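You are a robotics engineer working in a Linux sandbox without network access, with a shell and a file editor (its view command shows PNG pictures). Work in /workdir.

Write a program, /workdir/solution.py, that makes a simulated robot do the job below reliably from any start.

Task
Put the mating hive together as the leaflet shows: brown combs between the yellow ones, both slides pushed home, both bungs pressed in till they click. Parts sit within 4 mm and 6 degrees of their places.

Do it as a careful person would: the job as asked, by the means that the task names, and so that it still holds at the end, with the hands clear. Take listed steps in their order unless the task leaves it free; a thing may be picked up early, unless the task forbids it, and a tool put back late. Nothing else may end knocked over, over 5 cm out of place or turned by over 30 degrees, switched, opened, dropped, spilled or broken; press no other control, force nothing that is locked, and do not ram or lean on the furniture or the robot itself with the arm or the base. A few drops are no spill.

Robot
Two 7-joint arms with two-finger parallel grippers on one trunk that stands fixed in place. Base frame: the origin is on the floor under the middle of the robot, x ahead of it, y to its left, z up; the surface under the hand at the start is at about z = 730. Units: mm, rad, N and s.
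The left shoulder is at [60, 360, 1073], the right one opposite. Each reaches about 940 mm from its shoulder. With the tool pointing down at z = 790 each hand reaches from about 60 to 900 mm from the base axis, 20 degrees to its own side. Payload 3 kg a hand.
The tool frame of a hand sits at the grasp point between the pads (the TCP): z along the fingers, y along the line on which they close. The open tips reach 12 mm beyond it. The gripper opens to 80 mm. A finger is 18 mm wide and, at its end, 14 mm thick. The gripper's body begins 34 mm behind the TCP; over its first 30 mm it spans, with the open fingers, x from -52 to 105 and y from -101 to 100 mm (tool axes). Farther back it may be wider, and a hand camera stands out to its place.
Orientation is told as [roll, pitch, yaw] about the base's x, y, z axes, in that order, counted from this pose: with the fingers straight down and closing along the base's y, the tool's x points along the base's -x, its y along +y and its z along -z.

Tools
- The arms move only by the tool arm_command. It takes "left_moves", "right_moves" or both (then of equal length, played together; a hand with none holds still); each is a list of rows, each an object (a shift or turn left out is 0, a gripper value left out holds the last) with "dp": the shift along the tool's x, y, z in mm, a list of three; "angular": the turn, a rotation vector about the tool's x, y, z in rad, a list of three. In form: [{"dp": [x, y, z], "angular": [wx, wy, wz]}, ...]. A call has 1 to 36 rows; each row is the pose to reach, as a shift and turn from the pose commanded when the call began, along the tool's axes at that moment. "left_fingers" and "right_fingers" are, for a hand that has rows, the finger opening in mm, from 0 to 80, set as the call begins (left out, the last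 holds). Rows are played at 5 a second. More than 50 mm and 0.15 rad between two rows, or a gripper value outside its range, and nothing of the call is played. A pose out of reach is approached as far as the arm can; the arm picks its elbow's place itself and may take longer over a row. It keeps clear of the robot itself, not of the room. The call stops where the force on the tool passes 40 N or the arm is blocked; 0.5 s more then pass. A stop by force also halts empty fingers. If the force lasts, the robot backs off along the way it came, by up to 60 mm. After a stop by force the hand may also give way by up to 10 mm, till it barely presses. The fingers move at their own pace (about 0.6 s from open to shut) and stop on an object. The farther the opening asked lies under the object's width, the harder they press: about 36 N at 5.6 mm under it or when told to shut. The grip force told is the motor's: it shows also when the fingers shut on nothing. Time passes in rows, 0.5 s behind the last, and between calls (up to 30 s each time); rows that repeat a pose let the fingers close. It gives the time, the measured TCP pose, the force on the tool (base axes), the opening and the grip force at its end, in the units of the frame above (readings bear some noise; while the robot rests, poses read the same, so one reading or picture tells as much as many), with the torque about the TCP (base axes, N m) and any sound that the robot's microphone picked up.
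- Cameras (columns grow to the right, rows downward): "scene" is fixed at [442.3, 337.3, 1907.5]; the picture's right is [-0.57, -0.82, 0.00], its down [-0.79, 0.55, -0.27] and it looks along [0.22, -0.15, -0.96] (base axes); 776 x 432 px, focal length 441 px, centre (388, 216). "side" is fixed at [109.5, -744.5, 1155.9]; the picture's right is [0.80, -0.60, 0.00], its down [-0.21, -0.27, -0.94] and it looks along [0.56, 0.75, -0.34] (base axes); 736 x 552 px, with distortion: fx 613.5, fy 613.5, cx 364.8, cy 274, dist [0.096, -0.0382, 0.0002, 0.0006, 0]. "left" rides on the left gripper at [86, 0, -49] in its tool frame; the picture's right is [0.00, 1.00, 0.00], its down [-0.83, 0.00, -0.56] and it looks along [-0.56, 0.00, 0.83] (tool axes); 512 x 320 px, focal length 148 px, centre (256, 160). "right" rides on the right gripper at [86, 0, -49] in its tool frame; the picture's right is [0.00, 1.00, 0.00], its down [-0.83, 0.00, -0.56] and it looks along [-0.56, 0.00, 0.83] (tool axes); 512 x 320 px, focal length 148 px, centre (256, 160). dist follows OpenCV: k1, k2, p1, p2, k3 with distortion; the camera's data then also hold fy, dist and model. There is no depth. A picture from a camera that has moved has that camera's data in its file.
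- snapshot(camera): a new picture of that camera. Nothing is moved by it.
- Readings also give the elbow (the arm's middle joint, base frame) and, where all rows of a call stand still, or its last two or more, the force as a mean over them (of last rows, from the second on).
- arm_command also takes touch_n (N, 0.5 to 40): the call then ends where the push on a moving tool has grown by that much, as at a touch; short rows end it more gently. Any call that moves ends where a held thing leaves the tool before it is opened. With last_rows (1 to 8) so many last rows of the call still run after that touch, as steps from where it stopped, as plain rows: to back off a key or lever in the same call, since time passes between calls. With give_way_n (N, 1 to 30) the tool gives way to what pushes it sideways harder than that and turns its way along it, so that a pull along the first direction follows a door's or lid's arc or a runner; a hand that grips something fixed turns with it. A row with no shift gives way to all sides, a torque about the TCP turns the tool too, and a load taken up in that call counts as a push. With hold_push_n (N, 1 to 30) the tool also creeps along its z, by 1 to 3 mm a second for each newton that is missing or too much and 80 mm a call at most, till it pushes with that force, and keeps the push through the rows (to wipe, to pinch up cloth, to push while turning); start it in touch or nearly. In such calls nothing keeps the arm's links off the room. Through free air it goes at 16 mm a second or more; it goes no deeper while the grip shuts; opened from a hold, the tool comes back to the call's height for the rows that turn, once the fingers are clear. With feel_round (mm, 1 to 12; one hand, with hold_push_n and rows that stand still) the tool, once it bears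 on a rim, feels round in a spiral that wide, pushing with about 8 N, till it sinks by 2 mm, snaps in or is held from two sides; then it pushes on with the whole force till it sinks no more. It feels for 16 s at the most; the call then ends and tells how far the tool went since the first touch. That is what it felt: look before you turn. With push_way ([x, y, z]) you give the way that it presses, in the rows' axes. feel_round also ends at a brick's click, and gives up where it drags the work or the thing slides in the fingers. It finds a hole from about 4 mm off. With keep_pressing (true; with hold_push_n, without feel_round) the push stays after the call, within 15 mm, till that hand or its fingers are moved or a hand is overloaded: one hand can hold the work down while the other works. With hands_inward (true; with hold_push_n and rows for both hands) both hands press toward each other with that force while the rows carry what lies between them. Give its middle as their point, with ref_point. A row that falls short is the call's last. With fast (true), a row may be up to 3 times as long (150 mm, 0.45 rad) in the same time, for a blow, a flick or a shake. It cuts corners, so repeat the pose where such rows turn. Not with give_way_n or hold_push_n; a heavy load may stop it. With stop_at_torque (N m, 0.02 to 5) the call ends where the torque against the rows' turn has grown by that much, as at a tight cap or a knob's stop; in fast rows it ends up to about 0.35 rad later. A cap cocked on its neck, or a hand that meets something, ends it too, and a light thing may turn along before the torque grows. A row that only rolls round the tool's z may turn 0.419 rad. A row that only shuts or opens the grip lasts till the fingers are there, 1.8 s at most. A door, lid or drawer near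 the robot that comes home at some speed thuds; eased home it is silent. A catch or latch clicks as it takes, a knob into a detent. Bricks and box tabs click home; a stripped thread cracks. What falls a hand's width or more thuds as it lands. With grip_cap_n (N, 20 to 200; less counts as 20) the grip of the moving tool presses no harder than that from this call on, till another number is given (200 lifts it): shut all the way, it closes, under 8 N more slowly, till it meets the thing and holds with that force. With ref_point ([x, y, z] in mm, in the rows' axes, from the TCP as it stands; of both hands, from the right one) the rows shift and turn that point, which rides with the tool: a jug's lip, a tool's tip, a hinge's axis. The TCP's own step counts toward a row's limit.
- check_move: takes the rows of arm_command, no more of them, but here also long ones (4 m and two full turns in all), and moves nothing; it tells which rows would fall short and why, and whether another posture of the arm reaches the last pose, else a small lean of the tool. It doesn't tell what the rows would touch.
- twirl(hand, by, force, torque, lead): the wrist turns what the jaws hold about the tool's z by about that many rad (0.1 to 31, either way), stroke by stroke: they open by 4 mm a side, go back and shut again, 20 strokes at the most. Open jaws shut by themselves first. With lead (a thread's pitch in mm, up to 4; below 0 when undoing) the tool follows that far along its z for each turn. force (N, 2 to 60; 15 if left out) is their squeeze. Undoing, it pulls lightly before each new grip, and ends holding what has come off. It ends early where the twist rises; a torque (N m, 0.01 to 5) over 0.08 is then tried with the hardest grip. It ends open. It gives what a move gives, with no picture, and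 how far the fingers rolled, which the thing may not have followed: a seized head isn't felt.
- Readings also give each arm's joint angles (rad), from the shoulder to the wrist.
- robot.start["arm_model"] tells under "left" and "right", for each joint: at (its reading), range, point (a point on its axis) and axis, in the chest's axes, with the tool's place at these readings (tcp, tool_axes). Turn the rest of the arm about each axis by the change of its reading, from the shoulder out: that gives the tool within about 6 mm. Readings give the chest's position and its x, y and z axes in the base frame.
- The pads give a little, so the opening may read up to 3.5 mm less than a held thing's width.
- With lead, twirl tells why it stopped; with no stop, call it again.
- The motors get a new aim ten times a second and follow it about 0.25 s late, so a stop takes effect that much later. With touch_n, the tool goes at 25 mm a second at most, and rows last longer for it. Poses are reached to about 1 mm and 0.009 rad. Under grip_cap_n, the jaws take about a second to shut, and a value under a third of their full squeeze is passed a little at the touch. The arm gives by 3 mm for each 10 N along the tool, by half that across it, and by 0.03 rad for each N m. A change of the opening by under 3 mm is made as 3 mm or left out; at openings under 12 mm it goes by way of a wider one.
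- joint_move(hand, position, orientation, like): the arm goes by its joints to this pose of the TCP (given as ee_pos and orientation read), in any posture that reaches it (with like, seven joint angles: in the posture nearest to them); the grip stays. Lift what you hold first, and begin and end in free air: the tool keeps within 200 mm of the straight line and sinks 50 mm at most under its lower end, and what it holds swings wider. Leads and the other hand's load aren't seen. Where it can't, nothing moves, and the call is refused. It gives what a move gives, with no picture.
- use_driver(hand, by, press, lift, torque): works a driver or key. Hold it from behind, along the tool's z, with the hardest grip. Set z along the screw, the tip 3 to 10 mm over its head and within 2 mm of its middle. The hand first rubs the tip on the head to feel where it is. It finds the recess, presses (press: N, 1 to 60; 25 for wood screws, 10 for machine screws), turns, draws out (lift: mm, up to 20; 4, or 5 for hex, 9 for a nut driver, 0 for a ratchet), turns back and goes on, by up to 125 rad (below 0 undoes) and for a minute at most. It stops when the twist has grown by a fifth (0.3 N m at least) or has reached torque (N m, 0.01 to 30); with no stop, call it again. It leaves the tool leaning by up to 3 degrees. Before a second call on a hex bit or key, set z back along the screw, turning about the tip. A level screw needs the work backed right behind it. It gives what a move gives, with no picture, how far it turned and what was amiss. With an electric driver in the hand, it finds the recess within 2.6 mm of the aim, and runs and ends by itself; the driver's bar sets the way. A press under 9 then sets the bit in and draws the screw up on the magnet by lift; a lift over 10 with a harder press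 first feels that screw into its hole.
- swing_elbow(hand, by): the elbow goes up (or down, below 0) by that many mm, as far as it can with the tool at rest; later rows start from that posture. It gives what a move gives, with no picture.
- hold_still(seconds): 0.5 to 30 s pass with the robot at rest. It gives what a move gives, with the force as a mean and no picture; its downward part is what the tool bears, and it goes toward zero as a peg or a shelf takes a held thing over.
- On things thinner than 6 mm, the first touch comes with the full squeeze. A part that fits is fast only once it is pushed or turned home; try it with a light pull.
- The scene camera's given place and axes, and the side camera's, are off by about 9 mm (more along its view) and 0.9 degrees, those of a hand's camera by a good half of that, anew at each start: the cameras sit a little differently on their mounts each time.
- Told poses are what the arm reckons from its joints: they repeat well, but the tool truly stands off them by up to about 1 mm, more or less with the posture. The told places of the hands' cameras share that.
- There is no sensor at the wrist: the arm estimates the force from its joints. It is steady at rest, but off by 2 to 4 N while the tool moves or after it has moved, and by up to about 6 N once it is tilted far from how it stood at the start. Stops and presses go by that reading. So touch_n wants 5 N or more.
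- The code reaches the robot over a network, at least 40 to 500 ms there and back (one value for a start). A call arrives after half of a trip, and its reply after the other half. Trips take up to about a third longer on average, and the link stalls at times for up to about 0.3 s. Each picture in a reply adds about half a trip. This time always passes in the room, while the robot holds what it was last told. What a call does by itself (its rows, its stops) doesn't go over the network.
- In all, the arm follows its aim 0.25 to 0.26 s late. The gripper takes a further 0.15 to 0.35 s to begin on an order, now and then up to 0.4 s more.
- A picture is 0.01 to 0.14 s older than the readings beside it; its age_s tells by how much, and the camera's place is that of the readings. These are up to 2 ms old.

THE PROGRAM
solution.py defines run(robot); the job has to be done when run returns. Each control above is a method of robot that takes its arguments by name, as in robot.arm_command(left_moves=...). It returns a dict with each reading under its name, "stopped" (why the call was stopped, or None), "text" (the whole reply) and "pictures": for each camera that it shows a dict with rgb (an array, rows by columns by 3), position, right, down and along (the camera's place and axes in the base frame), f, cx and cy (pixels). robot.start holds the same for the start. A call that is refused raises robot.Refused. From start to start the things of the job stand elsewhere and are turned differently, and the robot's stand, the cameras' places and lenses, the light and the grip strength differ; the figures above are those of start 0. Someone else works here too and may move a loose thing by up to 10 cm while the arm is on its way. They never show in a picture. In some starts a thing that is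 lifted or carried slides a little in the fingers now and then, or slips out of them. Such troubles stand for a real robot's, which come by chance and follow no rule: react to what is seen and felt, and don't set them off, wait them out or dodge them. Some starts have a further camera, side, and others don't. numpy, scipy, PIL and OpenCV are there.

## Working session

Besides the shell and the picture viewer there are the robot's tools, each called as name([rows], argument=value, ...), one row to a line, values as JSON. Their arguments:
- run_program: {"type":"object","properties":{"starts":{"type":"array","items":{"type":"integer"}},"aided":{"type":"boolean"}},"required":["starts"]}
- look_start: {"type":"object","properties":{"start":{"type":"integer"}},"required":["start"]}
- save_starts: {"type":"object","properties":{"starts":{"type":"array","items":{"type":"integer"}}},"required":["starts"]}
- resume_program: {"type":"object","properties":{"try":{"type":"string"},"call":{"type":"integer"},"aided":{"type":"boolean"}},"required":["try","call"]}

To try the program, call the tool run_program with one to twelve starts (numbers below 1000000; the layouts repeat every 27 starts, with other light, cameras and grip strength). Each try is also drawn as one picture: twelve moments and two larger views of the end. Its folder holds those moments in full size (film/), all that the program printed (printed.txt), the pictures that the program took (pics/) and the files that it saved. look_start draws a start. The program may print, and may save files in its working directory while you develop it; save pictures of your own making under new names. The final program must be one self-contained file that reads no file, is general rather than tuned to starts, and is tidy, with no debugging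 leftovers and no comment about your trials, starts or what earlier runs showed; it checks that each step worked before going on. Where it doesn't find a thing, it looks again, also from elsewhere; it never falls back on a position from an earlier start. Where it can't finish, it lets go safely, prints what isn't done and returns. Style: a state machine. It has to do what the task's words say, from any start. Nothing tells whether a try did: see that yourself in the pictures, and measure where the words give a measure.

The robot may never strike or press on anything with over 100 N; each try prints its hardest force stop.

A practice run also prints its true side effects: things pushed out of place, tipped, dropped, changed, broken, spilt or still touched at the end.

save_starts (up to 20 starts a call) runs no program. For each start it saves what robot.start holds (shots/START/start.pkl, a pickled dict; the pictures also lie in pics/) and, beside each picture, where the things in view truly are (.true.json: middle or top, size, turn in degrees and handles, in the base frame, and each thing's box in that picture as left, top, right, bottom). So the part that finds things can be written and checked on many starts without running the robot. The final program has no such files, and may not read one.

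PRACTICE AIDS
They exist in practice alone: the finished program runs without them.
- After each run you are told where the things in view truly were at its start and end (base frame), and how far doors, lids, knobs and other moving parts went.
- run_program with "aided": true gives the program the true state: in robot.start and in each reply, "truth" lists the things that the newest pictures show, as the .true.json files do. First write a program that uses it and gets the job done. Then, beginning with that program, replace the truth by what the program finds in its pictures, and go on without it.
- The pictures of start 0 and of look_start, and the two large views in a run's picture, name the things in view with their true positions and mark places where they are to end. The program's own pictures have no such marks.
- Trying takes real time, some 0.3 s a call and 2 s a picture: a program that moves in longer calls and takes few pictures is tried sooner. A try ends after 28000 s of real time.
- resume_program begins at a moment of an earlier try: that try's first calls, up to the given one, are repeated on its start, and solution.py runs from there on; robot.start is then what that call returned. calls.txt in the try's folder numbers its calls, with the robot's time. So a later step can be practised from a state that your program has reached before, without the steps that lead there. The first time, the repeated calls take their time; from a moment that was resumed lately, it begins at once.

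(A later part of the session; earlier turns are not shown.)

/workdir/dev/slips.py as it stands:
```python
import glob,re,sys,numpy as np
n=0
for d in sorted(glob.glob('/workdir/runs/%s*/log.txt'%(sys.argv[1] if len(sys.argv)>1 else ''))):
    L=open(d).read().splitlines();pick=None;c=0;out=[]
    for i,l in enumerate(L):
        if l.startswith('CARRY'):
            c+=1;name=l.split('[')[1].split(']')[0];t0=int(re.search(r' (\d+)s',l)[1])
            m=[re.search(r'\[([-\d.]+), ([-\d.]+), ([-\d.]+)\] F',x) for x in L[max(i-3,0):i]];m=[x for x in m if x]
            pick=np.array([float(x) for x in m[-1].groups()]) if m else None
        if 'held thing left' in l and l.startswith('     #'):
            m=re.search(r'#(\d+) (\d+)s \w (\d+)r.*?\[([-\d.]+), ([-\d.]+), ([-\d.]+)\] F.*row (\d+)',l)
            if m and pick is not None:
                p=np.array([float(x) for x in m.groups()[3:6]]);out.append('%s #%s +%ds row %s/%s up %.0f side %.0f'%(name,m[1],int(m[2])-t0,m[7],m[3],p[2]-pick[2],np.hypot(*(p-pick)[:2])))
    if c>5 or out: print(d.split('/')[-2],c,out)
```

run_program(starts=[108,109,110,111,112,113,114,115,116,117,118,119], aided=true)

```text
start 108: the program ran to its end; ended at 826 s after 457 calls; force stops 0; side effects: none; picture: runs/033_start108/film.png
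truly, at the start (base frame, mm): hive body middle [847.0, 42.0, 792.0], turned -81.0 degrees; floor slide middle [630.0, 35.0, 740.0], turned -88.0 degrees; entrance slide middle [623.0, -138.0, 772.0], turned -76.0 degrees; queen grid middle [639.0, -200.0, 788.0], turned -76.0 degrees; syrup feeder middle [630.0, -287.0, 779.0], turned -91.0 degrees; foundation frame middle [607.0, 262.0, 794.0], turned -87.0 degrees; comb frame middle [601.0, 382.0, 794.0], turned -87.0 degrees; comb frame middle [605.0, 302.0, 794.0], turned -87.0 degrees; comb frame middle [609.0, 222.0, 794.0], turned -87.0 degrees; foundation frame middle [603.0, 342.0, 794.0], turned -87.0 degrees; crown board middle [795.0, 406.0, 743.0], turned -99.0 degrees; hive roof middle [893.0, -335.0, 775.0], turned -13.0 degrees; cork bung middle [594.0, -383.0, 741.0], turned -19.0 degrees; cork bung middle [652.0, -360.0, 741.0], turned -16.0 degrees; frame rack middle [605.0, 302.0, 783.0], turned -87.0 degrees; slotted block middle [632.0, -174.0, 743.0], turned -76.0 degrees
truly, at the end (base frame, mm): hive body middle [758.0, 28.0, 792.0], turned -80.0 degrees; floor slide middle [740.0, 6.0, 748.0], turned -80.0 degrees; entrance slide middle [735.0, 159.0, 785.0], turned -80.0 degrees; queen grid middle [771.0, -49.0, 800.0], turned -80.0 degrees; syrup feeder middle [778.0, -85.0, 797.0], turned -80.0 degrees; foundation frame middle [742.0, 111.0, 805.0], turned -80.0 degrees; comb frame middle [762.0, 8.0, 805.0], turned 100.0 degrees; comb frame middle [748.0, 77.0, 805.0], turned -80.0 degrees; comb frame middle [756.0, 43.0, 805.0], turned -80.0 degrees; foundation frame middle [766.0, -26.0, 805.0], turned 100.0 degrees; crown board middle [762.0, 9.0, 868.0], turned -80.0 degrees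; hive roof middle [761.0, 9.0, 886.0], turned 100.0 degrees; cork bung middle [777.0, -70.0, 866.0], turned -39.0 degrees; frame rack middle [605.0, 303.0, 783.0], turned -87.0 degrees; slotted block middle [632.0, -174.0, 743.0], turned -76.0 degrees

start 109: the program ran to its end; ended at 872 s after 449 calls; force stops 0; side effects: none; picture: runs/033_start109/film.png
truly, at the start (base frame, mm): hive body middle [897.0, -13.0, 792.0], turned -164.0 degrees; floor slide middle [629.0, 70.0, 740.0], turned -86.0 degrees; entrance slide middle [624.0, -95.0, 772.0], turned -79.0 degrees; queen grid middle [636.0, -158.0, 788.0], turned -79.0 degrees; syrup feeder middle [651.0, -257.0, 779.0], turned -102.0 degrees; foundation frame middle [616.0, 279.0, 794.0], turned -108.0 degrees; comb frame middle [653.0, 393.0, 794.0], turned -108.0 degrees; comb frame middle [629.0, 317.0, 794.0], turned -108.0 degrees; comb frame middle [604.0, 241.0, 794.0], turned -108.0 degrees; foundation frame middle [641.0, 355.0, 794.0], turned -108.0 degrees; crown board middle [835.0, 433.0, 743.0], turned -92.0 degrees; hive roof middle [840.0, -311.0, 775.0], turned 102.0 degrees; cork bung middle [608.0, -336.0, 741.0], turned -30.0 degrees; cork bung middle [677.0, -400.0, 741.0], turned -118.0 degrees; frame rack middle [629.0, 317.0, 783.0], turned -108.0 degrees; slotted block middle [631.0, -132.0, 743.0], turned -79.0 degrees
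truly, at the end (base frame, mm): hive body middle [767.0, 27.0, 792.0], turned -80.0 degrees; floor slide middle [749.0, 5.0, 748.0], turned -80.0 degrees; entrance slide middle [745.0, 157.0, 785.0], turned -80.0 degrees; queen grid middle [781.0, -50.0, 800.0], turned -80.0 degrees; syrup feeder middle [787.0, -86.0, 797.0], turned -80.0 degrees; foundation frame middle [753.0, 112.0, 805.0], turned -80.0 degrees; comb frame middle [772.0, 8.0, 805.0], turned 100.0 degrees; comb frame middle [758.0, 76.0, 805.0], turned -80.0 degrees; comb frame middle [764.0, 42.0, 805.0], turned -80.0 degrees; foundation frame middle [777.0, -27.0, 805.0], turned 100.0 degrees; crown board middle [770.0, 10.0, 868.0], turned -80.0 degrees; hive roof middle [771.0, 9.0, 886.0], turned 100.0 degrees; cork bung middle [783.0, -69.0, 866.0], turned -37.0 degrees; cork bung middle [756.0, 89.0, 867.0], turned -138.0 degrees; frame rack middle [629.0, 317.0, 783.0], turned -108.0 degrees; slotted block middle [632.0, -132.0, 743.0], turned -80.0 degrees

start 110: the program ran to its end; ended at 949 s after 496 calls; force stops 0; side effects: none; picture: runs/033_start110/film.png
truly, at the start (base frame, mm): hive body middle [830.0, 67.0, 792.0], turned 83.0 degrees; floor slide middle [625.0, 61.0, 740.0], turned 90.0 degrees; entrance slide middle [644.0, -182.0, 772.0], turned -93.0 degrees; queen grid middle [641.0, -246.0, 788.0], turned -93.0 degrees; syrup feeder middle [617.0, -323.0, 779.0], turned -75.0 degrees; foundation frame middle [632.0, 296.0, 794.0], turned -92.0 degrees; comb frame middle [637.0, 416.0, 794.0], turned -92.0 degrees; comb frame middle [633.0, 336.0, 794.0], turned -92.0 degrees; comb frame middle [630.0, 256.0, 794.0], turned -92.0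 degrees; foundation frame middle [635.0, 376.0, 794.0], turned -92.0 degrees; crown board middle [816.0, 449.0, 743.0], turned 84.0 degrees; hive roof middle [922.0, -360.0, 775.0], turned -155.0 degrees; cork bung middle [606.0, -467.0, 741.0], turned 104.0 degrees; cork bung middle [692.0, -422.0, 741.0], turned 18.0 degrees; slotted block middle [642.0, -219.0, 743.0], turned -93.0 degrees; frame rack middle [633.0, 336.0, 783.0], turned -92.0 degrees
truly, at the end (base frame, mm): hive body middle [731.0, 6.0, 792.0], turned -90.0 degrees; floor slide middle [708.0, -13.0, 748.0], turned -90.0 degrees; entrance slide middle [730.0, 138.0, 785.0], turned -90.0 degrees; queen grid middle [731.0, -72.0, 800.0], turned -90.0 degrees; syrup feeder middle [731.0, -110.0, 797.0], turned -90.0 degrees; foundation frame middle [730.0, 90.0, 805.0], turned -90.0 degrees; comb frame middle [730.0, -14.0, 805.0], turned -90.0 degrees; comb frame middle [730.0, 56.0, 805.0], turned -90.0 degrees; comb frame middle [730.0, 21.0, 805.0], turned -89.0 degrees; foundation frame middle [732.0, -49.0, 805.0], turned 91.0 degrees; crown board middle [730.0, -12.0, 868.0], turned 90.0 degrees; hive roof middle [731.0, -13.0, 886.0], turned -90.0 degrees; cork bung middle [731.0, -92.0, 866.0], turned 135.0 degrees; frame rack middle [633.0, 336.0, 783.0], turned -92.0 degrees; slotted block middle [642.0, -220.0, 743.0], turned -93.0 degrees

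start 111: the program ran to its end; ended at 398 s after 134 calls; force stops 0; side effects: none; picture: runs/033_start111/film.png
truly, at the start (base frame, mm): hive body middle [832.0, 29.0, 792.0], turned 86.0 degrees; floor slide middle [646.0, 17.0, 740.0], turned -84.0 degrees; entrance slide middle [623.0, -206.0, 751.0], turned 83.0 degrees; queen grid middle [597.0, -272.0, 788.0], turned -93.0 degrees; syrup feeder middle [669.0, -558.0, 779.0], turned -104.0 degrees; foundation frame middle [637.0, 258.0, 794.0], turned -89.0 degrees; comb frame middle [636.0, 378.0, 794.0], turned -89.0 degrees; comb frame middle [637.0, 298.0, 794.0], turned -89.0 degrees; comb frame middle [638.0, 218.0, 794.0], turned -89.0 degrees; foundation frame middle [636.0, 338.0, 794.0], turned -89.0 degrees; crown board middle [818.0, 366.0, 743.0], turned -91.0 degrees; hive roof middle [893.0, -363.0, 775.0], turned 115.0 degrees; cork bung middle [624.0, -335.0, 741.0], turned 63.0 degrees; cork bung middle [556.0, -365.0, 741.0], turned -7.0 degrees; frame rack middle [637.0, 298.0, 783.0], turned -89.0 degrees; slotted block middle [599.0, -245.0, 743.0], turned -93.0 degrees
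truly, at the end (base frame, mm): hive body middle [838.0, 10.0, 792.0], turned -90.0 degrees; floor slide middle [816.0, -8.0, 748.0], turned -90.0 degrees; entrance slide middle [623.0, -206.0, 751.0], turned 83.0 degrees; queen grid middle [597.0, -272.0, 788.0], turned -93.0 degrees; syrup feeder middle [669.0, -558.0, 779.0], turned -104.0 degrees; foundation frame middle [637.0, 258.0, 794.0], turned -89.0 degrees; comb frame middle [636.0, 378.0, 794.0], turned -89.0 degrees; comb frame middle [637.0, 298.0, 794.0], turned -89.0 degrees; comb frame middle [638.0, 218.0, 794.0], turned -89.0 degrees; foundation frame middle [636.0, 338.0, 794.0], turned -89.0 degrees; crown board middle [818.0, 366.0, 743.0], turned -91.0 degrees; hive roof middle [893.0, -363.0, 775.0], turned 115.0 degrees; cork bung middle [624.0, -335.0, 741.0], turned 63.0 degrees; cork bung middle [556.0, -365.0, 741.0], turned -7.0 degrees; frame rack middle [637.0, 298.0, 783.0], turned -89.0 degrees; slotted block middle [599.0, -245.0, 743.0], turned -93.0 degrees

start 112: the program ran to its end; ended at 719 s after 507 calls; force stops 0; side effects: none; picture: runs/033_start112/film.png
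truly, at the start (base frame, mm): hive body middle [828.0, 88.0, 792.0], turned -98.0 degrees; floor slide middle [634.0, 66.0, 740.0], turned -87.0 degrees; entrance slide middle [631.0, -127.0, 772.0], turned -98.0 degrees; queen grid middle [622.0, -190.0, 788.0], turned -98.0 degrees; syrup feeder middle [671.0, -263.0, 779.0], turned -83.0 degrees; foundation frame middle [646.0, 346.0, 794.0], turned -92.0 degrees; comb frame middle [649.0, 466.0, 794.0], turned -92.0 degrees; comb frame middle [647.0, 386.0, 794.0], turned -92.0 degrees; comb frame middle [645.0, 306.0, 794.0], turned -92.0 degrees; foundation frame middle [648.0, 426.0, 794.0], turned -92.0 degrees; crown board middle [840.0, 470.0, 743.0], turned -94.0 degrees; hive roof middle [852.0, -343.0, 775.0], turned -93.0 degrees; cork bung middle [574.0, -318.0, 741.0], turned 35.0 degrees; cork bung middle [682.0, -337.0, 741.0], turned -8.0 degrees; frame rack middle [647.0, 386.0, 783.0], turned -92.0 degrees; slotted block middle [626.0, -164.0, 743.0], turned -98.0 degrees
truly, at the end (base frame, mm): hive body middle [732.0, 50.0, 792.0], turned -95.0 degrees; floor slide middle [709.0, 32.0, 748.0], turned -95.0 degrees; entrance slide middle [744.0, 181.0, 785.0], turned -95.0 degrees; queen grid middle [726.0, -29.0, 800.0], turned -95.0 degrees; syrup feeder middle [722.0, -65.0, 797.0], turned -95.0 degrees; foundation frame middle [739.0, 135.0, 805.0], turned -95.0 degrees; comb frame middle [730.0, 30.0, 805.0], turned -95.0 degrees; comb frame middle [736.0, 99.0, 805.0], turned -95.0 degrees; comb frame middle [733.0, 64.0, 805.0], turned -95.0 degrees; foundation frame middle [728.0, -5.0, 805.0], turned -95.0 degrees; crown board middle [840.0, 470.0, 743.0], turned -94.0 degrees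; hive roof middle [852.0, -343.0, 775.0], turned -93.0 degrees; cork bung middle [574.0, -318.0, 741.0], turned 35.0 degrees; cork bung middle [682.0, -337.0, 741.0], turned -8.0 degrees; frame rack middle [647.0, 387.0, 783.0], turned -92.0 degrees; slotted block middle [627.0, -164.0, 743.0], turned -99.0 degrees

start 113: the program ran to its end; ended at 927 s after 431 calls; force stops 1, the hardest at 40 N; side effects: none; picture: runs/033_start113/film.png
truly, at the start (base frame, mm): hive body middle [924.0, -158.0, 792.0], turned 26.0 degrees; floor slide middle [637.0, -101.0, 740.0], turned -81.0 degrees; entrance slide middle [619.0, -269.0, 772.0], turned -105.0 degrees; queen grid middle [603.0, -331.0, 788.0], turned -105.0 degrees; syrup feeder middle [644.0, -429.0, 779.0], turned -88.0 degrees; foundation frame middle [627.0, 134.0, 794.0], turned -95.0 degrees; comb frame middle [636.0, 253.0, 794.0], turned -95.0 degrees; comb frame middle [630.0, 174.0, 794.0], turned -95.0 degrees; comb frame middle [624.0, 94.0, 794.0], turned -95.0 degrees; foundation frame middle [633.0, 213.0, 794.0], turned -95.0 degrees; crown board middle [799.0, 248.0, 743.0], turned -92.0 degrees; hive roof middle [865.0, -484.0, 775.0], turned -69.0 degrees; cork bung middle [593.0, -545.0, 741.0], turned -61.0 degrees; cork bung middle [667.0, -539.0, 741.0], turned 155.0 degrees; frame rack middle [630.0, 174.0, 783.0], turned -95.0 degrees; slotted block middle [609.0, -306.0, 743.0], turned -105.0 degrees
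truly, at the end (base frame, mm): hive body middle [752.0, -71.0, 792.0], turned -99.0 degrees; floor slide middle [728.0, -85.0, 748.0], turned -99.0 degrees; entrance slide middle [774.0, 59.0, 785.0], turned -99.0 degrees; queen grid middle [739.0, -148.0, 800.0], turned -99.0 degrees; syrup feeder middle [730.0, -185.0, 797.0], turned -99.0 degrees; foundation frame middle [743.0, -125.0, 805.0], turned -100.0 degrees; comb frame middle [753.0, -57.0, 805.0], turned 81.0 degrees; comb frame middle [760.0, -21.0, 805.0], turned -99.0 degrees; comb frame middle [749.0, -91.0, 805.0], turned -99.0 degrees; foundation frame middle [765.0, 13.0, 805.0], turned -100.0 degrees; crown board middle [749.0, -88.0, 868.0], turned -99.0 degrees; hive roof middle [749.0, -89.0, 886.0], turned -99.0 degrees; cork bung middle [736.0, -167.0, 866.0], turned -10.0 degrees; slotted block middle [609.0, -306.0, 743.0], turned -105.0 degrees; frame rack middle [630.0, 174.0, 783.0], turned -95.0 degrees

start 114: the program ran to its end; ended at 869 s after 418 calls; force stops 1, the hardest at 40 N; side effects: none; picture: runs/033_start114/film.png
truly, at the start (base frame, mm): hive body middle [823.0, 14.0, 792.0], turned -95.0 degrees; floor slide middle [639.0, 45.0, 740.0], turned -86.0 degrees; entrance slide middle [620.0, -163.0, 772.0], turned -73.0 degrees; queen grid middle [639.0, -224.0, 788.0], turned -73.0 degrees; syrup feeder middle [646.0, -310.0, 779.0], turned -81.0 degrees; foundation frame middle [610.0, 287.0, 794.0], turned -84.0 degrees; comb frame middle [598.0, 406.0, 794.0], turned -84.0 degrees; comb frame middle [606.0, 327.0, 794.0], turned -84.0 degrees; comb frame middle [614.0, 247.0, 794.0], turned -84.0 degrees; foundation frame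 middle [602.0, 366.0, 794.0], turned -84.0 degrees; crown board middle [788.0, 348.0, 743.0], turned -91.0 degrees; hive roof middle [863.0, -359.0, 775.0], turned -113.0 degrees; cork bung middle [658.0, -485.0, 741.0], turned -32.0 degrees; cork bung middle [582.0, -381.0, 741.0], turned 66.0 degrees; slotted block middle [631.0, -199.0, 743.0], turned -73.0 degrees; frame rack middle [606.0, 327.0, 783.0], turned -84.0 degrees
truly, at the end (base frame, mm): hive body middle [747.0, 18.0, 792.0], turned -80.0 degrees; floor slide middle [730.0, -5.0, 748.0], turned -80.0 degrees; entrance slide middle [724.0, 148.0, 785.0], turned -80.0 degrees; queen grid middle [762.0, -59.0, 800.0], turned -80.0 degrees; syrup feeder middle [769.0, -96.0, 797.0], turned -79.0 degrees; foundation frame middle [731.0, 101.0, 805.0], turned -80.0 degrees; comb frame middle [750.0, -3.0, 805.0], turned -80.0 degrees; comb frame middle [738.0, 66.0, 805.0], turned -79.0 degrees; comb frame middle [746.0, 32.0, 805.0], turned -79.0 degrees; foundation frame middle [758.0, -37.0, 805.0], turned 101.0 degrees; crown board middle [750.0, 1.0, 868.0], turned -80.0 degrees; hive roof middle [751.0, -1.0, 886.0], turned -80.0 degrees; cork bung middle [736.0, 79.0, 867.0], turned 39.0 degrees; cork bung middle [764.0, -78.0, 866.0], turned 106.0 degrees; frame rack middle [606.0, 326.0, 783.0], turned -84.0 degrees; slotted block middle [631.0, -199.0, 743.0], turned -73.0 degrees

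start 115: the program ran to its end; ended at 978 s after 525 calls; force stops 0; side effects: none; picture: runs/033_start115/film.png
truly, at the start (base frame, mm): hive body middle [851.0, 99.0, 792.0], turned 89.0 degrees; floor slide middle [635.0, 53.0, 740.0], turned -96.0 degrees; entrance slide middle [626.0, -103.0, 772.0], turned -75.0 degrees; queen grid middle [642.0, -165.0, 788.0], turned -75.0 degrees; syrup feeder middle [704.0, -432.0, 779.0], turned 78.0 degrees; foundation frame middle [614.0, 251.0, 794.0], turned -90.0 degrees; comb frame middle [613.0, 371.0, 794.0], turned -90.0 degrees; comb frame middle [613.0, 291.0, 794.0], turned -90.0 degrees; comb frame middle [614.0, 211.0, 794.0], turned -90.0 degrees; foundation frame middle [613.0, 331.0, 794.0], turned -90.0 degrees; crown board middle [823.0, 445.0, 743.0], turned 65.0 degrees; hive roof middle [922.0, -296.0, 775.0], turned -105.0 degrees; cork bung middle [591.0, -375.0, 741.0], turned -4.0 degrees; cork bung middle [623.0, -239.0, 741.0], turned 131.0 degrees; frame rack middle [613.0, 291.0, 783.0], turned -90.0 degrees; slotted block middle [635.0, -139.0, 743.0], turned -75.0 degrees
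truly, at the end (base frame, mm): hive body middle [767.0, 25.0, 792.0], turned -80.0 degrees; floor slide middle [749.0, 4.0, 748.0], turned -80.0 degrees; entrance slide middle [745.0, 155.0, 785.0], turned -80.0 degrees; queen grid middle [780.0, -52.0, 800.0], turned -80.0 degrees; syrup feeder middle [788.0, -89.0, 797.0], turned 100.0 degrees; foundation frame middle [751.0, 109.0, 805.0], turned -80.0 degrees; comb frame middle [772.0, 6.0, 805.0], turned 100.0 degrees; comb frame middle [758.0, 74.0, 805.0], turned -80.0 degrees; comb frame middle [765.0, 40.0, 805.0], turned -80.0 degrees; foundation frame middle [777.0, -29.0, 805.0], turned 100.0 degrees; crown board middle [772.0, 6.0, 868.0], turned -80.0 degrees; hive roof middle [772.0, 6.0, 886.0], turned -80.0 degrees; cork bung middle [757.0, 85.0, 867.0], turned -25.0 degrees; cork bung middle [786.0, -73.0, 866.0], turned 141.0 degrees; frame rack middle [613.0, 291.0, 783.0], turned -90.0 degrees; slotted block middle [636.0, -139.0, 743.0], turned -74.0 degrees

start 116: the program ran to its end; ended at 915 s after 433 calls; force stops 1, the hardest at 40 N; side effects: none; picture: runs/033_start116/film.png
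truly, at the start (base frame, mm): hive body middle [847.0, -12.0, 792.0], turned -98.0 degrees; floor slide middle [623.0, -95.0, 740.0], turned -88.0 degrees; entrance slide middle [650.0, -249.0, 772.0], turned -92.0 degrees; queen grid middle [648.0, -313.0, 788.0], turned -92.0 degrees; syrup feeder middle [629.0, -399.0, 779.0], turned -91.0 degrees; foundation frame middle [609.0, 195.0, 794.0], turned -98.0 degrees; comb frame middle [626.0, 313.0, 794.0], turned -98.0 degrees; comb frame middle [614.0, 234.0, 794.0], turned -98.0 degrees; comb frame middle [603.0, 155.0, 794.0], turned -98.0 degrees; foundation frame middle [620.0, 274.0, 794.0], turned -98.0 degrees; crown board middle [835.0, 414.0, 743.0], turned 64.0 degrees; hive roof middle [863.0, -381.0, 775.0], turned -75.0 degrees; cork bung middle [620.0, -491.0, 741.0], turned -14.0 degrees; cork bung middle [694.0, -504.0, 741.0], turned -11.0 degrees; frame rack middle [614.0, 234.0, 783.0], turned -98.0 degrees; slotted block middle [649.0, -286.0, 743.0], turned -92.0 degrees
truly, at the end (base frame, mm): hive body middle [741.0, -15.0, 792.0], turned -95.0 degrees; floor slide middle [718.0, -31.0, 748.0], turned -95.0 degrees; entrance slide middle [752.0, 117.0, 785.0], turned -95.0 degrees; queen grid middle [735.0, -92.0, 800.0], turned -95.0 degrees; syrup feeder middle [731.0, -130.0, 797.0], turned -95.0 degrees; foundation frame middle [736.0, -70.0, 805.0], turned -95.0 degrees; comb frame middle [741.0, -35.0, 805.0], turned 85.0 degrees; comb frame middle [742.0, 0.0, 805.0], turned -95.0 degrees; comb frame middle [746.0, 35.0, 805.0], turned -94.0 degrees; foundation frame middle [748.0, 70.0, 805.0], turned -95.0 degrees; crown board middle [739.0, -33.0, 868.0], turned 85.0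 degrees; hive roof middle [740.0, -34.0, 886.0], turned -95.0 degrees; cork bung middle [733.0, -113.0, 867.0], turned 11.0 degrees; frame rack middle [614.0, 234.0, 783.0], turned -98.0 degrees; slotted block middle [649.0, -285.0, 743.0], turned -92.0 degrees

start 117: the program ran to its end; ended at 873 s after 452 calls; force stops 0; side effects: none; picture: runs/033_start117/film.png
truly, at the start (base frame, mm): hive body middle [797.0, -114.0, 792.0], turned -91.0 degrees; floor slide middle [620.0, -109.0, 740.0], turned -87.0 degrees; entrance slide middle [643.0, -290.0, 772.0], turned -96.0 degrees; queen grid middle [637.0, -354.0, 788.0], turned -96.0 degrees; syrup feeder middle [597.0, -441.0, 779.0], turned -104.0 degrees; foundation frame middle [631.0, 213.0, 794.0], turned -79.0 degrees; comb frame middle [608.0, 331.0, 794.0], turned -79.0 degrees; comb frame middle [624.0, 252.0, 794.0], turned -79.0 degrees; comb frame middle [639.0, 174.0, 794.0], turned -79.0 degrees; foundation frame middle [616.0, 291.0, 794.0], turned -79.0 degrees; crown board middle [800.0, 263.0, 743.0], turned -89.0 degrees; hive roof middle [905.0, -436.0, 775.0], turned -90.0 degrees; cork bung middle [599.0, -559.0, 741.0], turned -66.0 degrees; cork bung middle [758.0, -546.0, 741.0], turned -24.0 degrees; frame rack middle [624.0, 252.0, 783.0], turned -79.0 degrees; slotted block middle [640.0, -327.0, 743.0], turned -96.0 degrees
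truly, at the end (base frame, mm): hive body middle [731.0, -52.0, 792.0], turned -90.0 degrees; floor slide middle [709.0, -70.0, 748.0], turned -90.0 degrees; entrance slide middle [733.0, 81.0, 785.0], turned -90.0 degrees; queen grid middle [731.0, -130.0, 800.0], turned -90.0 degrees; syrup feeder middle [731.0, -167.0, 797.0], turned -91.0 degrees; foundation frame middle [730.0, -107.0, 805.0], turned -91.0 degrees; comb frame middle [732.0, -1.0, 805.0], turned -90.0 degrees; comb frame middle [732.0, -36.0, 805.0], turned -90.0 degrees; comb frame middle [731.0, -71.0, 805.0], turned -90.0 degrees; foundation frame middle [731.0, 34.0, 805.0], turned -90.0 degrees; crown board middle [731.0, -70.0, 868.0], turned -91.0 degrees; hive roof middle [731.0, -71.0, 886.0], turned -91.0 degrees; cork bung middle [730.0, -150.0, 866.0], turned 6.0 degrees; frame rack middle [624.0, 252.0, 783.0], turned -79.0 degrees; slotted block middle [640.0, -328.0, 743.0], turned -96.0 degrees

start 118: the program ran to its end; ended at 486 s after 232 calls; force stops 0; side effects: none; picture: runs/033_start118/film.png
truly, at the start (base frame, mm): hive body middle [902.0, 12.0, 792.0], turned 168.0 degrees; floor slide middle [625.0, 98.0, 740.0], turned -85.0 degrees; entrance slide middle [637.0, -65.0, 772.0], turned -103.0 degrees; queen grid middle [623.0, -128.0, 788.0], turned -103.0 degrees; syrup feeder middle [580.0, -228.0, 779.0], turned -89.0 degrees; foundation frame middle [631.0, 314.0, 794.0], turned -94.0 degrees; comb frame middle [639.0, 434.0, 794.0], turned -94.0 degrees; comb frame middle [634.0, 354.0, 794.0], turned -94.0 degrees; comb frame middle [628.0, 275.0, 794.0], turned -94.0 degrees; foundation frame middle [636.0, 394.0,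 794.0], turned -94.0 degrees; crown board middle [834.0, 383.0, 743.0], turned 92.0 degrees; hive roof middle [901.0, -316.0, 775.0], turned -24.0 degrees; cork bung middle [592.0, -314.0, 741.0], turned 9.0 degrees; cork bung middle [655.0, -310.0, 741.0], turned 36.0 degrees; frame rack middle [634.0, 354.0, 783.0], turned -94.0 degrees; slotted block middle [629.0, -102.0, 743.0], turned -103.0 degrees
truly, at the end (base frame, mm): hive body middle [787.0, 18.0, 792.0], turned -80.0 degrees; floor slide middle [769.0, -4.0, 748.0], turned -80.0 degrees; entrance slide middle [764.0, 148.0, 785.0], turned -80.0 degrees; queen grid middle [799.0, -85.0, 869.0], turned -82.0 degrees; syrup feeder middle [580.0, -228.0, 779.0], turned -89.0 degrees; foundation frame middle [631.0, 314.0, 794.0], turned -94.0 degrees; comb frame middle [639.0, 434.0, 794.0], turned -94.0 degrees; comb frame middle [634.0, 354.0, 794.0], turned -94.0 degrees; comb frame middle [628.0, 275.0, 794.0], turned -94.0 degrees; foundation frame middle [636.0, 394.0, 794.0], turned -94.0 degrees; crown board middle [834.0, 383.0, 743.0], turned 92.0 degrees; hive roof middle [901.0, -316.0, 775.0], turned -24.0 degrees; cork bung middle [592.0, -314.0, 741.0], turned 9.0 degrees; cork bung middle [655.0, -310.0, 741.0], turned 36.0 degrees; frame rack middle [634.0, 354.0, 783.0], turned -94.0 degrees

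start 119: the program ran to its end; ended at 948 s after 461 calls; force stops 1, the hardest at 40 N; side effects: none; picture: runs/033_start119/film.png
truly, at the start (base frame, mm): hive body middle [849.0, 59.0, 792.0], turned -79.0 degrees; floor slide middle [649.0, 51.0, 740.0], turned -92.0 degrees; entrance slide middle [652.0, -80.0, 745.0], turned 88.0 degrees; queen grid middle [661.0, -215.0, 788.0], turned -91.0 degrees; syrup feeder middle [653.0, -299.0, 779.0], turned -82.0 degrees; foundation frame middle [612.0, 288.0, 794.0], turned -101.0 degrees; comb frame middle [634.0, 406.0, 794.0], turned -101.0 degrees; comb frame middle [619.0, 327.0, 794.0], turned -101.0 degrees; comb frame middle [605.0, 248.0, 794.0], turned -101.0 degrees; foundation frame middle [627.0, 366.0, 794.0], turned -101.0 degrees; crown board middle [815.0, 386.0, 743.0], turned -98.0 degrees; hive roof middle [930.0, -300.0, 775.0], turned -169.0 degrees; cork bung middle [628.0, -428.0, 741.0], turned 15.0 degrees; cork bung middle [715.0, -369.0, 741.0], turned -21.0 degrees; frame rack middle [619.0, 327.0, 783.0], turned -101.0 degrees; slotted block middle [662.0, -188.0, 743.0], turned -91.0 degrees
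truly, at the end (base frame, mm): hive body middle [731.0, 39.0, 792.0], turned -90.0 degrees; floor slide middle [709.0, 21.0, 748.0], turned -90.0 degrees; entrance slide middle [732.0, 171.0, 785.0], turned -90.0 degrees; queen grid middle [732.0, -40.0, 800.0], turned -90.0 degrees; syrup feeder middle [731.0, -76.0, 797.0], turned -90.0 degrees; foundation frame middle [730.0, -16.0, 805.0], turned -90.0 degrees; comb frame middle [730.0, 89.0, 805.0], turned -90.0 degrees; comb frame middle [730.0, 18.0, 805.0], turned -90.0 degrees; comb frame middle [730.0, 54.0, 805.0], turned -90.0 degrees; foundation frame middle [730.0, 124.0, 805.0], turned -90.0 degrees; crown board middle [731.0, 20.0, 868.0], turned -90.0 degrees; hive roof middle [730.0, 19.0, 886.0], turned -90.0 degrees; cork bung middle [731.0, -60.0, 866.0], turned 45.0 degrees; frame rack middle [619.0, 327.0, 783.0], turned -101.0 degrees; slotted block middle [662.0, -189.0, 743.0], turned -91.0 degrees
```

```bash
cd /workdir; dev/sm 033 | cut -c1-200; python dev/slips.py 033 | cut -c1-200
```

```text
== 033_start108 FINISH#456 821s
   INSERT#231 yellow frame by the grid: the body isn't where it was
   found body (761.6 10.8 729.9 y-80.1 l0.1) m0.69 w0.67 err[1.5 0.3 0.4] yaw-80/-80 tilt0
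== 033_start109 FINISH#448 866s
   CARRY#325 bung 1: the held thing left the tool
   fallen v[334, 337, 340, 342] bung (703.1 -210.1 730.0 y-0.3 l0.0) m0.70 w0.59 p0.96 err[-0.9  0.9  0.2] yaw0/-
   fallen v[345, 347, 349, 351] bung (703.2 -209.9 730.0 y-0.2 l0.0) m0.70 w0.63 p0.88 err[-0.8  1.1  0.2] yaw0/-
   found bung (703.2 -209.9 730.0 y-0.2 l0.0) m0.70 w0.63 err[-0.8  1.1  0.2] yaw0/-46 tilt0
== 033_start110 FINISH#495 944s
== 033_start111 FINISH#134 397s
   PLAN#107 entrance slide: no way to do it++
   Not done: entrance slide
   Not done: queen grid
   Not done: feeder
   Not done: brown comb 2
   Not done: brown comb 1
   Not done: brown comb 3
   Not done: yellow frame by the grid
   Not done: yellow frame by the entrance
   Not done: crown board
   Not done: bung 1
   Not done: bung 2
   Not done: roof
== 033_start112 FINISH#507 719s
   INSERT#116 queen grid: it doesn't go in
   INSERT#206 queen grid: TOUCH
   PLAN#482 queen grid: no way to do it++
   Not done: queen grid
   Not done: crown board
   Not done: bung 1
   Not done: bung 2
   Not done: roof
== 033_start113 FINISH#430 920s
== 033_start114 FINISH#417 862s
== 033_start115 FINISH#524 972s
   APPROACH#183 brown comb 2: the rack isn't where it was
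   found rack (613.3 291.7 730.0 y-89.6 l0.0) m0.57 w0.44 err[0.3 0.7 0.3] yaw-89/-90 tilt0
   CARRY#295 yellow frame by the grid: the held thing left the tool
   fallen v[302, 304, 306, 308] foundation (613.0 330.6 747.4 y-89.9 l0.4) m0.67 w0.60 p0.90 err[ 0.1 -0.1 -0.6] 
   found foundation (613.0 330.6 747.4 y-89.9 l0.4) m0.67 w0.60 err[ 0.1 -0.1 -0.6] yaw-89/-90 tilt0
== 033_start116 FINISH#431 908s
   GRIP#27 floor slide: the floor isn't where it was
   fallen v[36, 38, 40, 42] floor (603.0 -1.3 730.0 y-86.0 l0.0) m0.76 w0.72 p1.79 err[ 0.3  1.1 -0.3] yaw-85/-86
   found floor (603.0 -1.3 730.0 y-86.0 l0.0) m0.76 w0.72 err[ 0.3  1.1 -0.3] yaw-85/-86 tilt0
== 033_start117 FINISH#451 868s
   PLAN#294 crown board: no way to do it+
== 033_start118 FINISH#228 468s
   CARRY#59 floor slide: the held thing left the tool
   fallen v[69, 71, 73, 75] floor (565.8 89.8 730.0 y-82.7 l0.0) m0.82 w0.79 p1.78 err[ 0.8 -0.1 -0.3] yaw-82/-83
   found floor (565.8 89.8 730.0 y-82.7 l0.0) m0.82 w0.79 err[ 0.8 -0.1 -0.3] yaw-82/-83 tilt0
   CARRY#171 queen grid: out of reach+++++++++++
   Not done: queen grid
   Not done: feeder
   Not done: brown comb 2
   Not done: brown comb 1
   Not done: brown comb 3
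   Not done: yellow frame by the grid
   Not done: yellow frame by the entrance
   Not done: crown board
   Not done: bung 1
   Not done: bung 2
   Not done: roof
== 033_start119 FINISH#460 941s
033_start108 15 []
033_start109 14 ['bung 1 #327 +6s row 14/21 up 148 side 174']
033_start110 15 []
033_start112 12 []
033_start113 13 []
033_start114 13 []
033_start115 15 ['yellow frame by the grid #296 +2s row 6/8 up 20 side 1']
033_start116 13 []
033_start117 13 []
033_start118 15 ['floor slide #61 +4s row 6/15 up 127 side 3']
033_start119 14 []
```

```bash
cd /workdir && export OMP_NUM_THREADS=1; grep -A22 "^SURVEY" runs/033_start111/log.txt | grep -v "#" | cut -c1-150; sed -n '/^    [a-z]* (/p' runs/033_start111/log.txt | cut -c1-150; dev/lg 033_start111 95 40 | cut -c1-170; python dev/t_st.py 033_start111 107 | cut -c1-500
```

```text
    roof (893.0 -364.2 730.0 y114.8 l0.0) m0.75 w0.71 p0.59 err[ 0.  -1.2 -0.4] yaw114/115 tilt0
    body (832.0 46.6 729.9 y86.6 l0.1) m0.68 w0.61 p0.55 err[-1.  -0.1  0.4] yaw86/86 tilt0
    floor (597.9 10.9 730.0 y-83.8 l0.0) m0.80 w0.76 p0.87 err[ 0.1 -0.9 -0.3] yaw-83/-84 tilt0
    crown (817.7 366.0 730.0 y-91.0 l0.0) m0.81 w0.72 p0.68 err[-0.3 -0.   0. ] yaw-91/-91 tilt0
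    comb (637.1 216.8 748.0 y90.7 l0.0) m0.00 w0.00 p0.00 err[-0.9 -1.2  0. ] yaw90/-89 tilt0
    comb (635.0 376.8 748.0 y90.7 l0.0) m0.00 w0.00 p0.00 err[-1.  -1.2 -0. ] yaw90/-89 tilt0
    comb (636.0 296.8 748.0 y90.7 l0.0) m0.00 w0.00 p0.00 err[-1.  -1.2 -0. ] yaw90/-89 tilt0
    foundation (636.5 256.8 748.0 y90.7 l0.0) m0.00 w0.00 p0.00 err[-0.5 -1.2 -0. ] yaw90/-89 tilt0
    roof (893.0 -364.2 730.0 y114.8 l0.0) m0.75 w0.71 p0.59 err[ 0.  -1.2 -0.4] yaw114/115 tilt0
    body (832.0 46.6 729.9 y86.6 l0.1) m0.68 w0.61 p0.55 err[-1.  -0.1  0.4] yaw86/86 tilt0
    floor (597.9 10.9 730.0 y-83.8 l0.0) m0.80 w0.76 p0.87 err[ 0.1 -0.9 -0.3] yaw-83/-84 tilt0
    crown (817.7 366.0 730.0 y-91.0 l0.0) m0.81 w0.72 p0.68 err[-0.3 -0.   0. ] yaw-91/-91 tilt0
    comb (637.1 216.8 748.0 y90.7 l0.0) m0.00 w0.00 p0.00 err[-0.9 -1.2  0. ] yaw90/-89 tilt0
    comb (635.0 376.8 748.0 y90.7 l0.0) m0.00 w0.00 p0.00 err[-1.  -1.2 -0. ] yaw90/-89 tilt0
    comb (636.0 296.8 748.0 y90.7 l0.0) m0.00 w0.00 p0.00 err[-1.  -1.2 -0. ] yaw90/-89 tilt0
    foundation (636.5 256.8 748.0 y90.7 l0.0) m0.00 w0.00 p0.00 err[-0.5 -1.2 -0. ] yaw90/-89 tilt0
    foundation (635.5 336.8 748.0 y90.7 l0.0) m0.00 w0.00 p0.00 err[-0.5 -1.2 -0. ] yaw90/-89 tilt0
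    rack (636.2 297.3 730.0 y90.8 l0.0) m0.64 w0.49 p0.50 err[-0.8 -0.7  0.2] yaw90/-89 tilt0
    block (596.9 -246.0 730.0 y-93.1 l0.0) m0.72 w0.68 p0.50 err[-2.1 -1.  -0.2] yaw-93/-93 tilt0
    grid (596.6 -271.7 736.4 y-92.9 l1.2) m0.72 w0.63 p0.70 err[-0.5 -0.8  0.3] yaw-92/-93 tilt2
    gate (625.7 -175.2 730.3 y-96.9 l43.8) m0.61 w0.52 p0.89 err[ 0.8 13.1 13.4] yaw-96/83 tilt42
    leaflet (944.3 418.3 729.0 y-91.7 l0.0) m0.65 w0.47 p0.78 
    feeder (668.9 -560.5 730.0 y-103.6 l0.0) m0.70 w0.67 p0.81 err[-0.1 -2.5  0.2] yaw-103/-104 tilt0
    bung (623.7 -335.4 730.0 y-0.0 l0.0) m0.69 w0.56 p0.50 err[-0.3 -0.4  0.2] yaw0/63 tilt0
    bung (555.6 -366.5 730.0 y0.0 l0.0) m0.64 w0.53 p0.50 err[-0.4 -1.5  0.2] yaw0/-7 tilt0
CHECK [floor slide] #101 266s cpu28
   see v[102, 103] body m0.67 w0.62 n301 g1.4 d[ 2.4  0.2 -0. ] 0.0deg err[-0.4 -0.   0.5] yaw-90/-90 tilt0
   see v[102, 103] floor m0.74 w0.61 n212 g1.1 d[-0.2 -0.1 -0.4] 0.8deg err[ 0.8  0.1 -0.1] yaw-89/-90 tilt0
   miss floor out 0.0 aside 1.1 deg 0.8 True
   miss floor out 0.0 aside 1.1 deg 0.8 True
CHOOSE [floor slide] #103 266s cpu28
PLAN [entrance slide] #103 266s cpu28
   plan gate left (625.7 -175.2 730.3 y-96.9 l43.8) -> (837.7 131.2 746.5 y-90.0 l0.0) grip [-18.   0.  67.] tilt 55
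APPROACH [entrance slide] #103 266s cpu28
     #105 274s l 21r {fingers: 34.0} [622.6, -208.1, 861.5] F[-0.7, 0.6, -0.5] op34.0  
   see v[106, 107] gate m0.60 w0.55 n127 g1.1 d[ -2.  -14.7 -15.9] 177.2deg err[-1.2 -1.6 -2.4] yaw83/83 tilt42
PLAN [entrance slide] #107 274s cpu28
entrance slide: no way to do it
RECOVER [entrance slide] #107 274s cpu64
   TRUE [(gate, [623.0, -206.0, 751.0], 83.0, 42)]
     #109 309s l 8r  [622.4, -208.2, 931.6] F[1.6, -0.9, -0.9] op34.0  
CHOOSE [entrance slide] #109 309s cpu64
PLAN [entrance slide] #109 309s cpu64
entrance slide: no way to do it
RECOVER [entrance slide] #109 309s cpu99
   TRUE [(gate, [623.0, -206.0, 751.0], 83.0, 42)]
     #111 342s l 8r  [622.4, -207.6, 1002.0] F[2.5, -0.5, -1.0] op34.0  
SEARCH [entrance slide] #111 342s cpu99
   see v[133, 125] roof m0.75 w0.70 n1111 g2.0 d[ 0.2 -0.2  0. ] 0.1deg err[ 0.2 -1.4 -0.3] yaw114/115 tilt0
   see v[118, 125] body m0.68 w0.66 n1609 g1.9 d[-0.7 -0.5 -0. ] 0.1deg err[-1.1 -0.5  0.5] yaw-90/-90 tilt0
   see v[114, 125] crown m0.81 w0.76 n609 g2.4 d[ 0.2  0.2 -0. ] 0.0deg err[-0.1  0.2  0. ] yaw-91/-91 tilt0
   see v[125, 127] rack m0.65 w0.52 n1386 g1.8 d[-0.3  0.1  0. ] 0.0deg err[-1.1 -0.6  0.2] yaw90/-89 tilt0
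   see v[114, 116] block m0.70 w0.68 n446 g2.1 d[ 0.8  0.2 -0. ] 0.0deg err[-1.3 -0.8 -0.2] yaw-93/-93 tilt0
   see v[114, 116] gate m0.65 w0.55 n242 g2.0 d[0.5 0.2 1. ] 2.7deg err[-0.7 -1.4 -1.5] yaw84/83 tilt42
   see v[114, 127] leaflet m0.63 w0.45 n568 g2.4 d[-0.4 -0.5  1. ] 0.1deg 
   see v[125, 116] feeder m0.70 w0.67 n666 g1.8 d[ 0.1  0.  -0. ] 0.0deg err[ 0.  -2.4  0.2] yaw-103/-104 tilt0
   see v[114, 116] bung m0.67 w0.54 n28 g2.3 d[ 0.  0. -0.] 0.0deg err[-0.3 -0.4  0.2] yaw0/63 tilt0
   see v[114, 116] bung m0.60 w0.53 n42 g2.1 d[-0.1  0.1 -0. ] 0.0deg err[-0.5 -1.4  0.2] yaw0/-7 tilt0
   miss floor out -0.0 aside 0.0 deg 0.0 True
CHOOSE [entrance slide] #134 397s cpu101
PLAN [entrance slide] #134 397s cpu101
entrance slide: no way to do it
FINISH [entrance slide] #134 397s cpu141
Not done: entrance slide
Not done: queen grid
== gate (619.5 -226.9 781.8 y83.6 l133.4) [ 622. -208.  749.] x-axis [1. 7. 7.] y [10. -1.  0.] z [ 1.  7. -7.] False
[('block', array([ 597., -246.])), ('grid', array([ 597., -273.])), ('bung', array([ 624., -335.])), ('bung', array([ 556., -366.]))]
  takes Counter()
  takes Counter({'finger-block': 14})
  begin []
  rests 36 Counter()
   endings [('l', 15.2, 35), ('r', 15.2, 35), ('r', 15.2, 45), ('l', 15.2, 45), ('l', 15.2, 54), ('r', 15.2, 54), ('l', 15.2, 70), ('l', 15.2, 70), ('r', 15.2, 70), ('r', 15.2, 70), ('r', 17, 89), ('r', 17, 89), ('l', 17, 89), ('l', 17, 89), ('l', 17, 89), ('r', 17, 89), ('r', 17, 89), ('l', 17, 89), ('l', 17, 90), ('r', 17, 90), ('r', 17, 90), ('l', 17, 90), ('l', 17, 89), ('r', 17, 89), ('r', 17, 89), ('l', 17, 89), ('l', 17, 90), ('r', 17, 90), ('r', 17, 90), ('l', 17, 90), ('r', 15.2, 90), (
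   mid 60 Counter()
```

```bash
cd /workdir && dev/lg 033_start118 140 75 | cut -c1-260
```

```text
RELEASE [entrance slide] #141 335s cpu44
     #142 337s l 4r {fingers: 34.0} [818.2, 155.8, 817.7] F[1.5, 2.1, 0.3] op33.9  
     #143 339s l 7r  [818.1, 158.7, 869.0] F[2.3, 2.2, -2.3] op33.9  
CHECK [entrance slide] #143 339s cpu44
   see v[144, 145] body m0.75 w0.71 n515 g1.2 d[ 0.   0.1 -0. ] 0.0deg err[ 0.3 -2.1  0.5] yaw-84/-85 tilt0
   see v[144, 145] gate m0.72 w0.53 n70 g0.9 d[ 0.4 -0.3 -0.7] 0.8deg err[-0.  -2.9 -1.1] yaw-84/-85 tilt0
   miss gate out 0.6 aside 1.2 deg 0.9 True
   miss gate out 0.6 aside 1.2 deg 0.9 True
CHOOSE [entrance slide] #145 339s cpu44
PLAN [queen grid] #145 339s cpu44
   plan body left (831.9 -0.8 730.0 y-84.8 l0.0) -> (790.0 0.0 730.0 y-80.0 l0.0) grip [-45. -62. 101.] tilt 0
APPROACH [queen grid] #145 339s cpu47
     #147 345s l 8r {fingers: 36.0} [766.4, 37.9, 899.6] F[-0.4, 1.7, 1.2] op37.1  
   see v[148, 149] body m0.72 w0.65 n726 g0.8 d[-0.3  0.9 -0.1] 0.0deg err[-0.  -1.2  0.4] yaw-84/-85 tilt0
GRIP [queen grid] #149 345s cpu47
     #150 348s l 6r  [766.3, 39.4, 858.1] F[-1.0, 1.0, 0.4] op37.1  
   see v[151] body m0.72 w0.67 n439 g0.5 d[ 0. -0.  0.] 0.0deg err[ 0.  -1.3  0.4] yaw-84/-85 tilt0
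     #152 352s l 13r {touch_n: 9} [766.1, 39.4, 830.5] F[-0.2, 0.3, 2.4] op37.1  
     #153 354s l 4r {fingers: 0.0} [765.9, 39.3, 830.5] F[-1.3, 0.6, 2.5] op14.0  
DRAG [queen grid] #153 354s cpu47
     #154 357s l 9r  [721.0, 33.2, 842.8] F[0.7, 1.0, -7.4] op14.0  
     #155 359s l 8r  [721.3, 33.1, 830.7] F[-1.3, 2.1, -7.2] op14.0  
     #156 362s l 4r {fingers: 36.0} [721.4, 34.1, 830.6] F[0.1, 0.1, 0.9] op36.0  
     #157 364s l 8r  [721.6, 34.0, 900.6] F[0.2, 1.1, -1.7] op36.0  
   see v[158, 159] body m0.75 w0.72 n729 g0.8 d[-0.2  0.3 -0.1] 0.1deg err[ 0.2 -0.8  0.4] yaw-79/-80 tilt0
PLAN [queen grid] #159 364s cpu47
   plan grid right (623.6 -127.4 735.8 y77.0 l1.5) -> (801.1 -60.8 746.9 y100.1 l0.0) grip [ 0.  0. 96.] tilt 10
APPROACH [queen grid] #159 364s cpu48
     #161 378s r 28r {fingers: 24.0} [622.9, -129.6, 901.2] F[0.8, -1.3, 0.6] op24.5  q2.6,-2.2
     #163 390s r 28r {fingers: 24.0} [623.0, -129.7, 901.5] F[0.5, -0.7, 0.1] op23.8  q2.6,-2.2
     #165 403s r 28r {fingers: 24.0} [622.6, -130.0, 901.7] F[-1.0, -2.3, -0.4] op24.5  q2.6,-2.2
   see v[166, 167] block m0.81 w0.73 n238 g1.5 d[ 0.7  1.  -0. ] 0.1deg err[ 0.6 -0.3 -0.1] yaw77/-102 tilt0
   see v[166, 167] grid m0.82 w0.68 n100 g1.1 d[ 0.3 -0.3  0.1] 0.9deg err[ 1.2 -0.  -0.2] yaw78/-102 tilt2
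GRIP [queen grid] #167 403s cpu49
     #168 406s r 6r  [623.5, -130.1, 860.0] F[-0.4, -0.9, 0.8] op24.5  q2.6,-2.2
   see v[169] block m0.81 w0.71 n225 g1.1 d[-0.   0.1 -0. ] 0.1deg err[ 0.6 -0.2 -0.1] yaw77/-102 tilt0
   see v[169] grid m0.80 w0.46 n87 g0.7 d[ 1.4 -0.3  0.6] 0.6deg err[ 2.6 -0.3  0.4] yaw77/-102 tilt2
     #170 410s r 13r {touch_n: 9} [625.3, -129.8, 832.7] F[0.1, -1.0, 0.4] op24.5  q2.6,-2.2
     #171 412s r 4r {fingers: 0.0} [625.3, -129.8, 832.7] F[0.3, -1.0, 0.5] op3.8  q2.6,-2.2
CARRY [queen grid] #171 412s cpu49
     #172 414s r 8r  [624.5, -129.5, 854.9] F[0.3, -1.3, -0.2] op3.8  q2.6,-2.1
     #173 418s r 15r  [790.4, -65.3, 963.1] F[0.4, -3.0, 0.6] op3.8 [right hand out of reach, approached as far as the arm can: row 13 (row 13: joint 1 at its end (1 is at the shoulder); short by 3.0 
queen grid: the right arm stopped: out of reach
RECOVER [queen grid] #173 418s cpu49
   TRUE [(grid, [788.0, -66.0, 919.0], -81.0, 0)]
     #175 419s r 4r {fingers: 0.0} [790.6, -65.2, 963.5] F[0.4, -3.1, 0.6] op3.8  q2.9,-1.6
     #176 421s r 8r  [791.3, -67.1, 976.8] F[-0.4, -0.4, 0.2] op3.8 [right hand out of reach, approached as far as the arm can: row 3 (row 3: joint 1 at its end (1 is at the shoulder); short by 13.0 m
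CARRY [queen grid] #177 421s cpu49
     #178 422s r 8r  [791.3, -68.3, 986.5] F[-1.6, -1.0, 0.7] op3.8 [right hand out of reach, approached as far as the arm can: row 4 (row 4: joint 1 at its end (1 is at the shoulder); short by 4.0 mm
queen grid: the right arm stopped: out of reach
RECOVER [queen grid] #178 422s cpu49
   TRUE [(grid, [789.0, -68.0, 942.0], -82.0, 0)]
     #180 424s r 4r {fingers: 0.0} [791.2, -68.3, 986.3] F[-1.5, -1.0, 0.8] op3.8  q2.9,-1.6
     #181 425s r 6r  [791.3, -69.5, 994.6] F[-0.2, -1.2, 0.8] op3.8 [right hand out of reach, approached as far as the arm can: row 2 (row 2: joint 1 at its end (1 is at the shoulder); short by 6.0 mm
CARRY [queen grid] #182 425s cpu49
     #183 427s r 8r  [792.0, -71.5, 1003.8] F[0.4, -0.1, 0.0] op3.8 [right hand out of reach, approached as far as the arm can: row 4 (row 4: joint 1 at its end (1 is at the shoulder); short by 5.0 mm
queen grid: the right arm stopped: out of reach
RECOVER [queen grid] #183 427s cpu49
   TRUE [(grid, [789.0, -72.0, 959.0], -82.0, 0)]
     #185 429s r 4r {fingers: 0.0} [792.1, -71.6, 1003.8] F[0.4, -0.1, 0.1] op3.8  q2.9,-1.5
     #186 430s r 5r  [791.7, -72.7, 1010.0] F[0.1, -1.3, 0.5] op3.8 [right hand out of reach, approached as far as the arm can: row 2 (row 2: joint 1 at its end (1 is at the shoulder); short by 7.0 mm
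CARRY [queen grid] #187 430s cpu49
     #188 432s r 8r  [791.6, -74.5, 1020.1] F[0.1, -0.8, 1.5] op3.8 [right hand out of reach, approached as far as the arm can: row 4 (row 4: joint 1 at its end (1 is at the shoulder); short by 4.0 mm
queen grid: the right arm stopped: out of reach
RECOVER [queen grid] #188 432s cpu49
   TRUE [(grid, [789.0, -74.0, 975.0], -82.0, 0)]
     #190 434s r 4r {fingers: 0.0} [791.6, -74.4, 1020.0] F[0.2, -0.8, 1.4] op3.8  q2.9,-1.5
     #191 435s r 3r  [792.0, -75.8, 1026.3] F[-0.6, -2.3, 0.2] op3.8 [right hand out of reach, approached as far as the arm can: row 2 (row 2: joint 1 at its end (1 is at the shoulder); short by 4.0 m
CARRY [queen grid] #192 435s cpu49
     #193 437s r 8r  [791.6, -77.1, 1032.5] F[0.5, -1.0, -0.2] op3.8 [right hand out of reach, approached as far as the arm can: row 3 (row 3: joint 1 at its end (1 is at the shoulder); short by 3.0 m
queen grid: the right arm stopped: out of reach
RECOVER [queen grid] #193 437s cpu49
   TRUE [(grid, [789.0, -77.0, 988.0], -83.0, 0)]
     #195 438s r 4r {fingers: 0.0} [791.6, -77.0, 1032.3] F[0.4, -1.1, -0.1] op3.8  q2.9,-1.6
     #196 440s r 2r  [792.1, -76.9, 1033.4] F[-1.2, -0.9, 0.2] op3.8  q2.9,-1.6
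```

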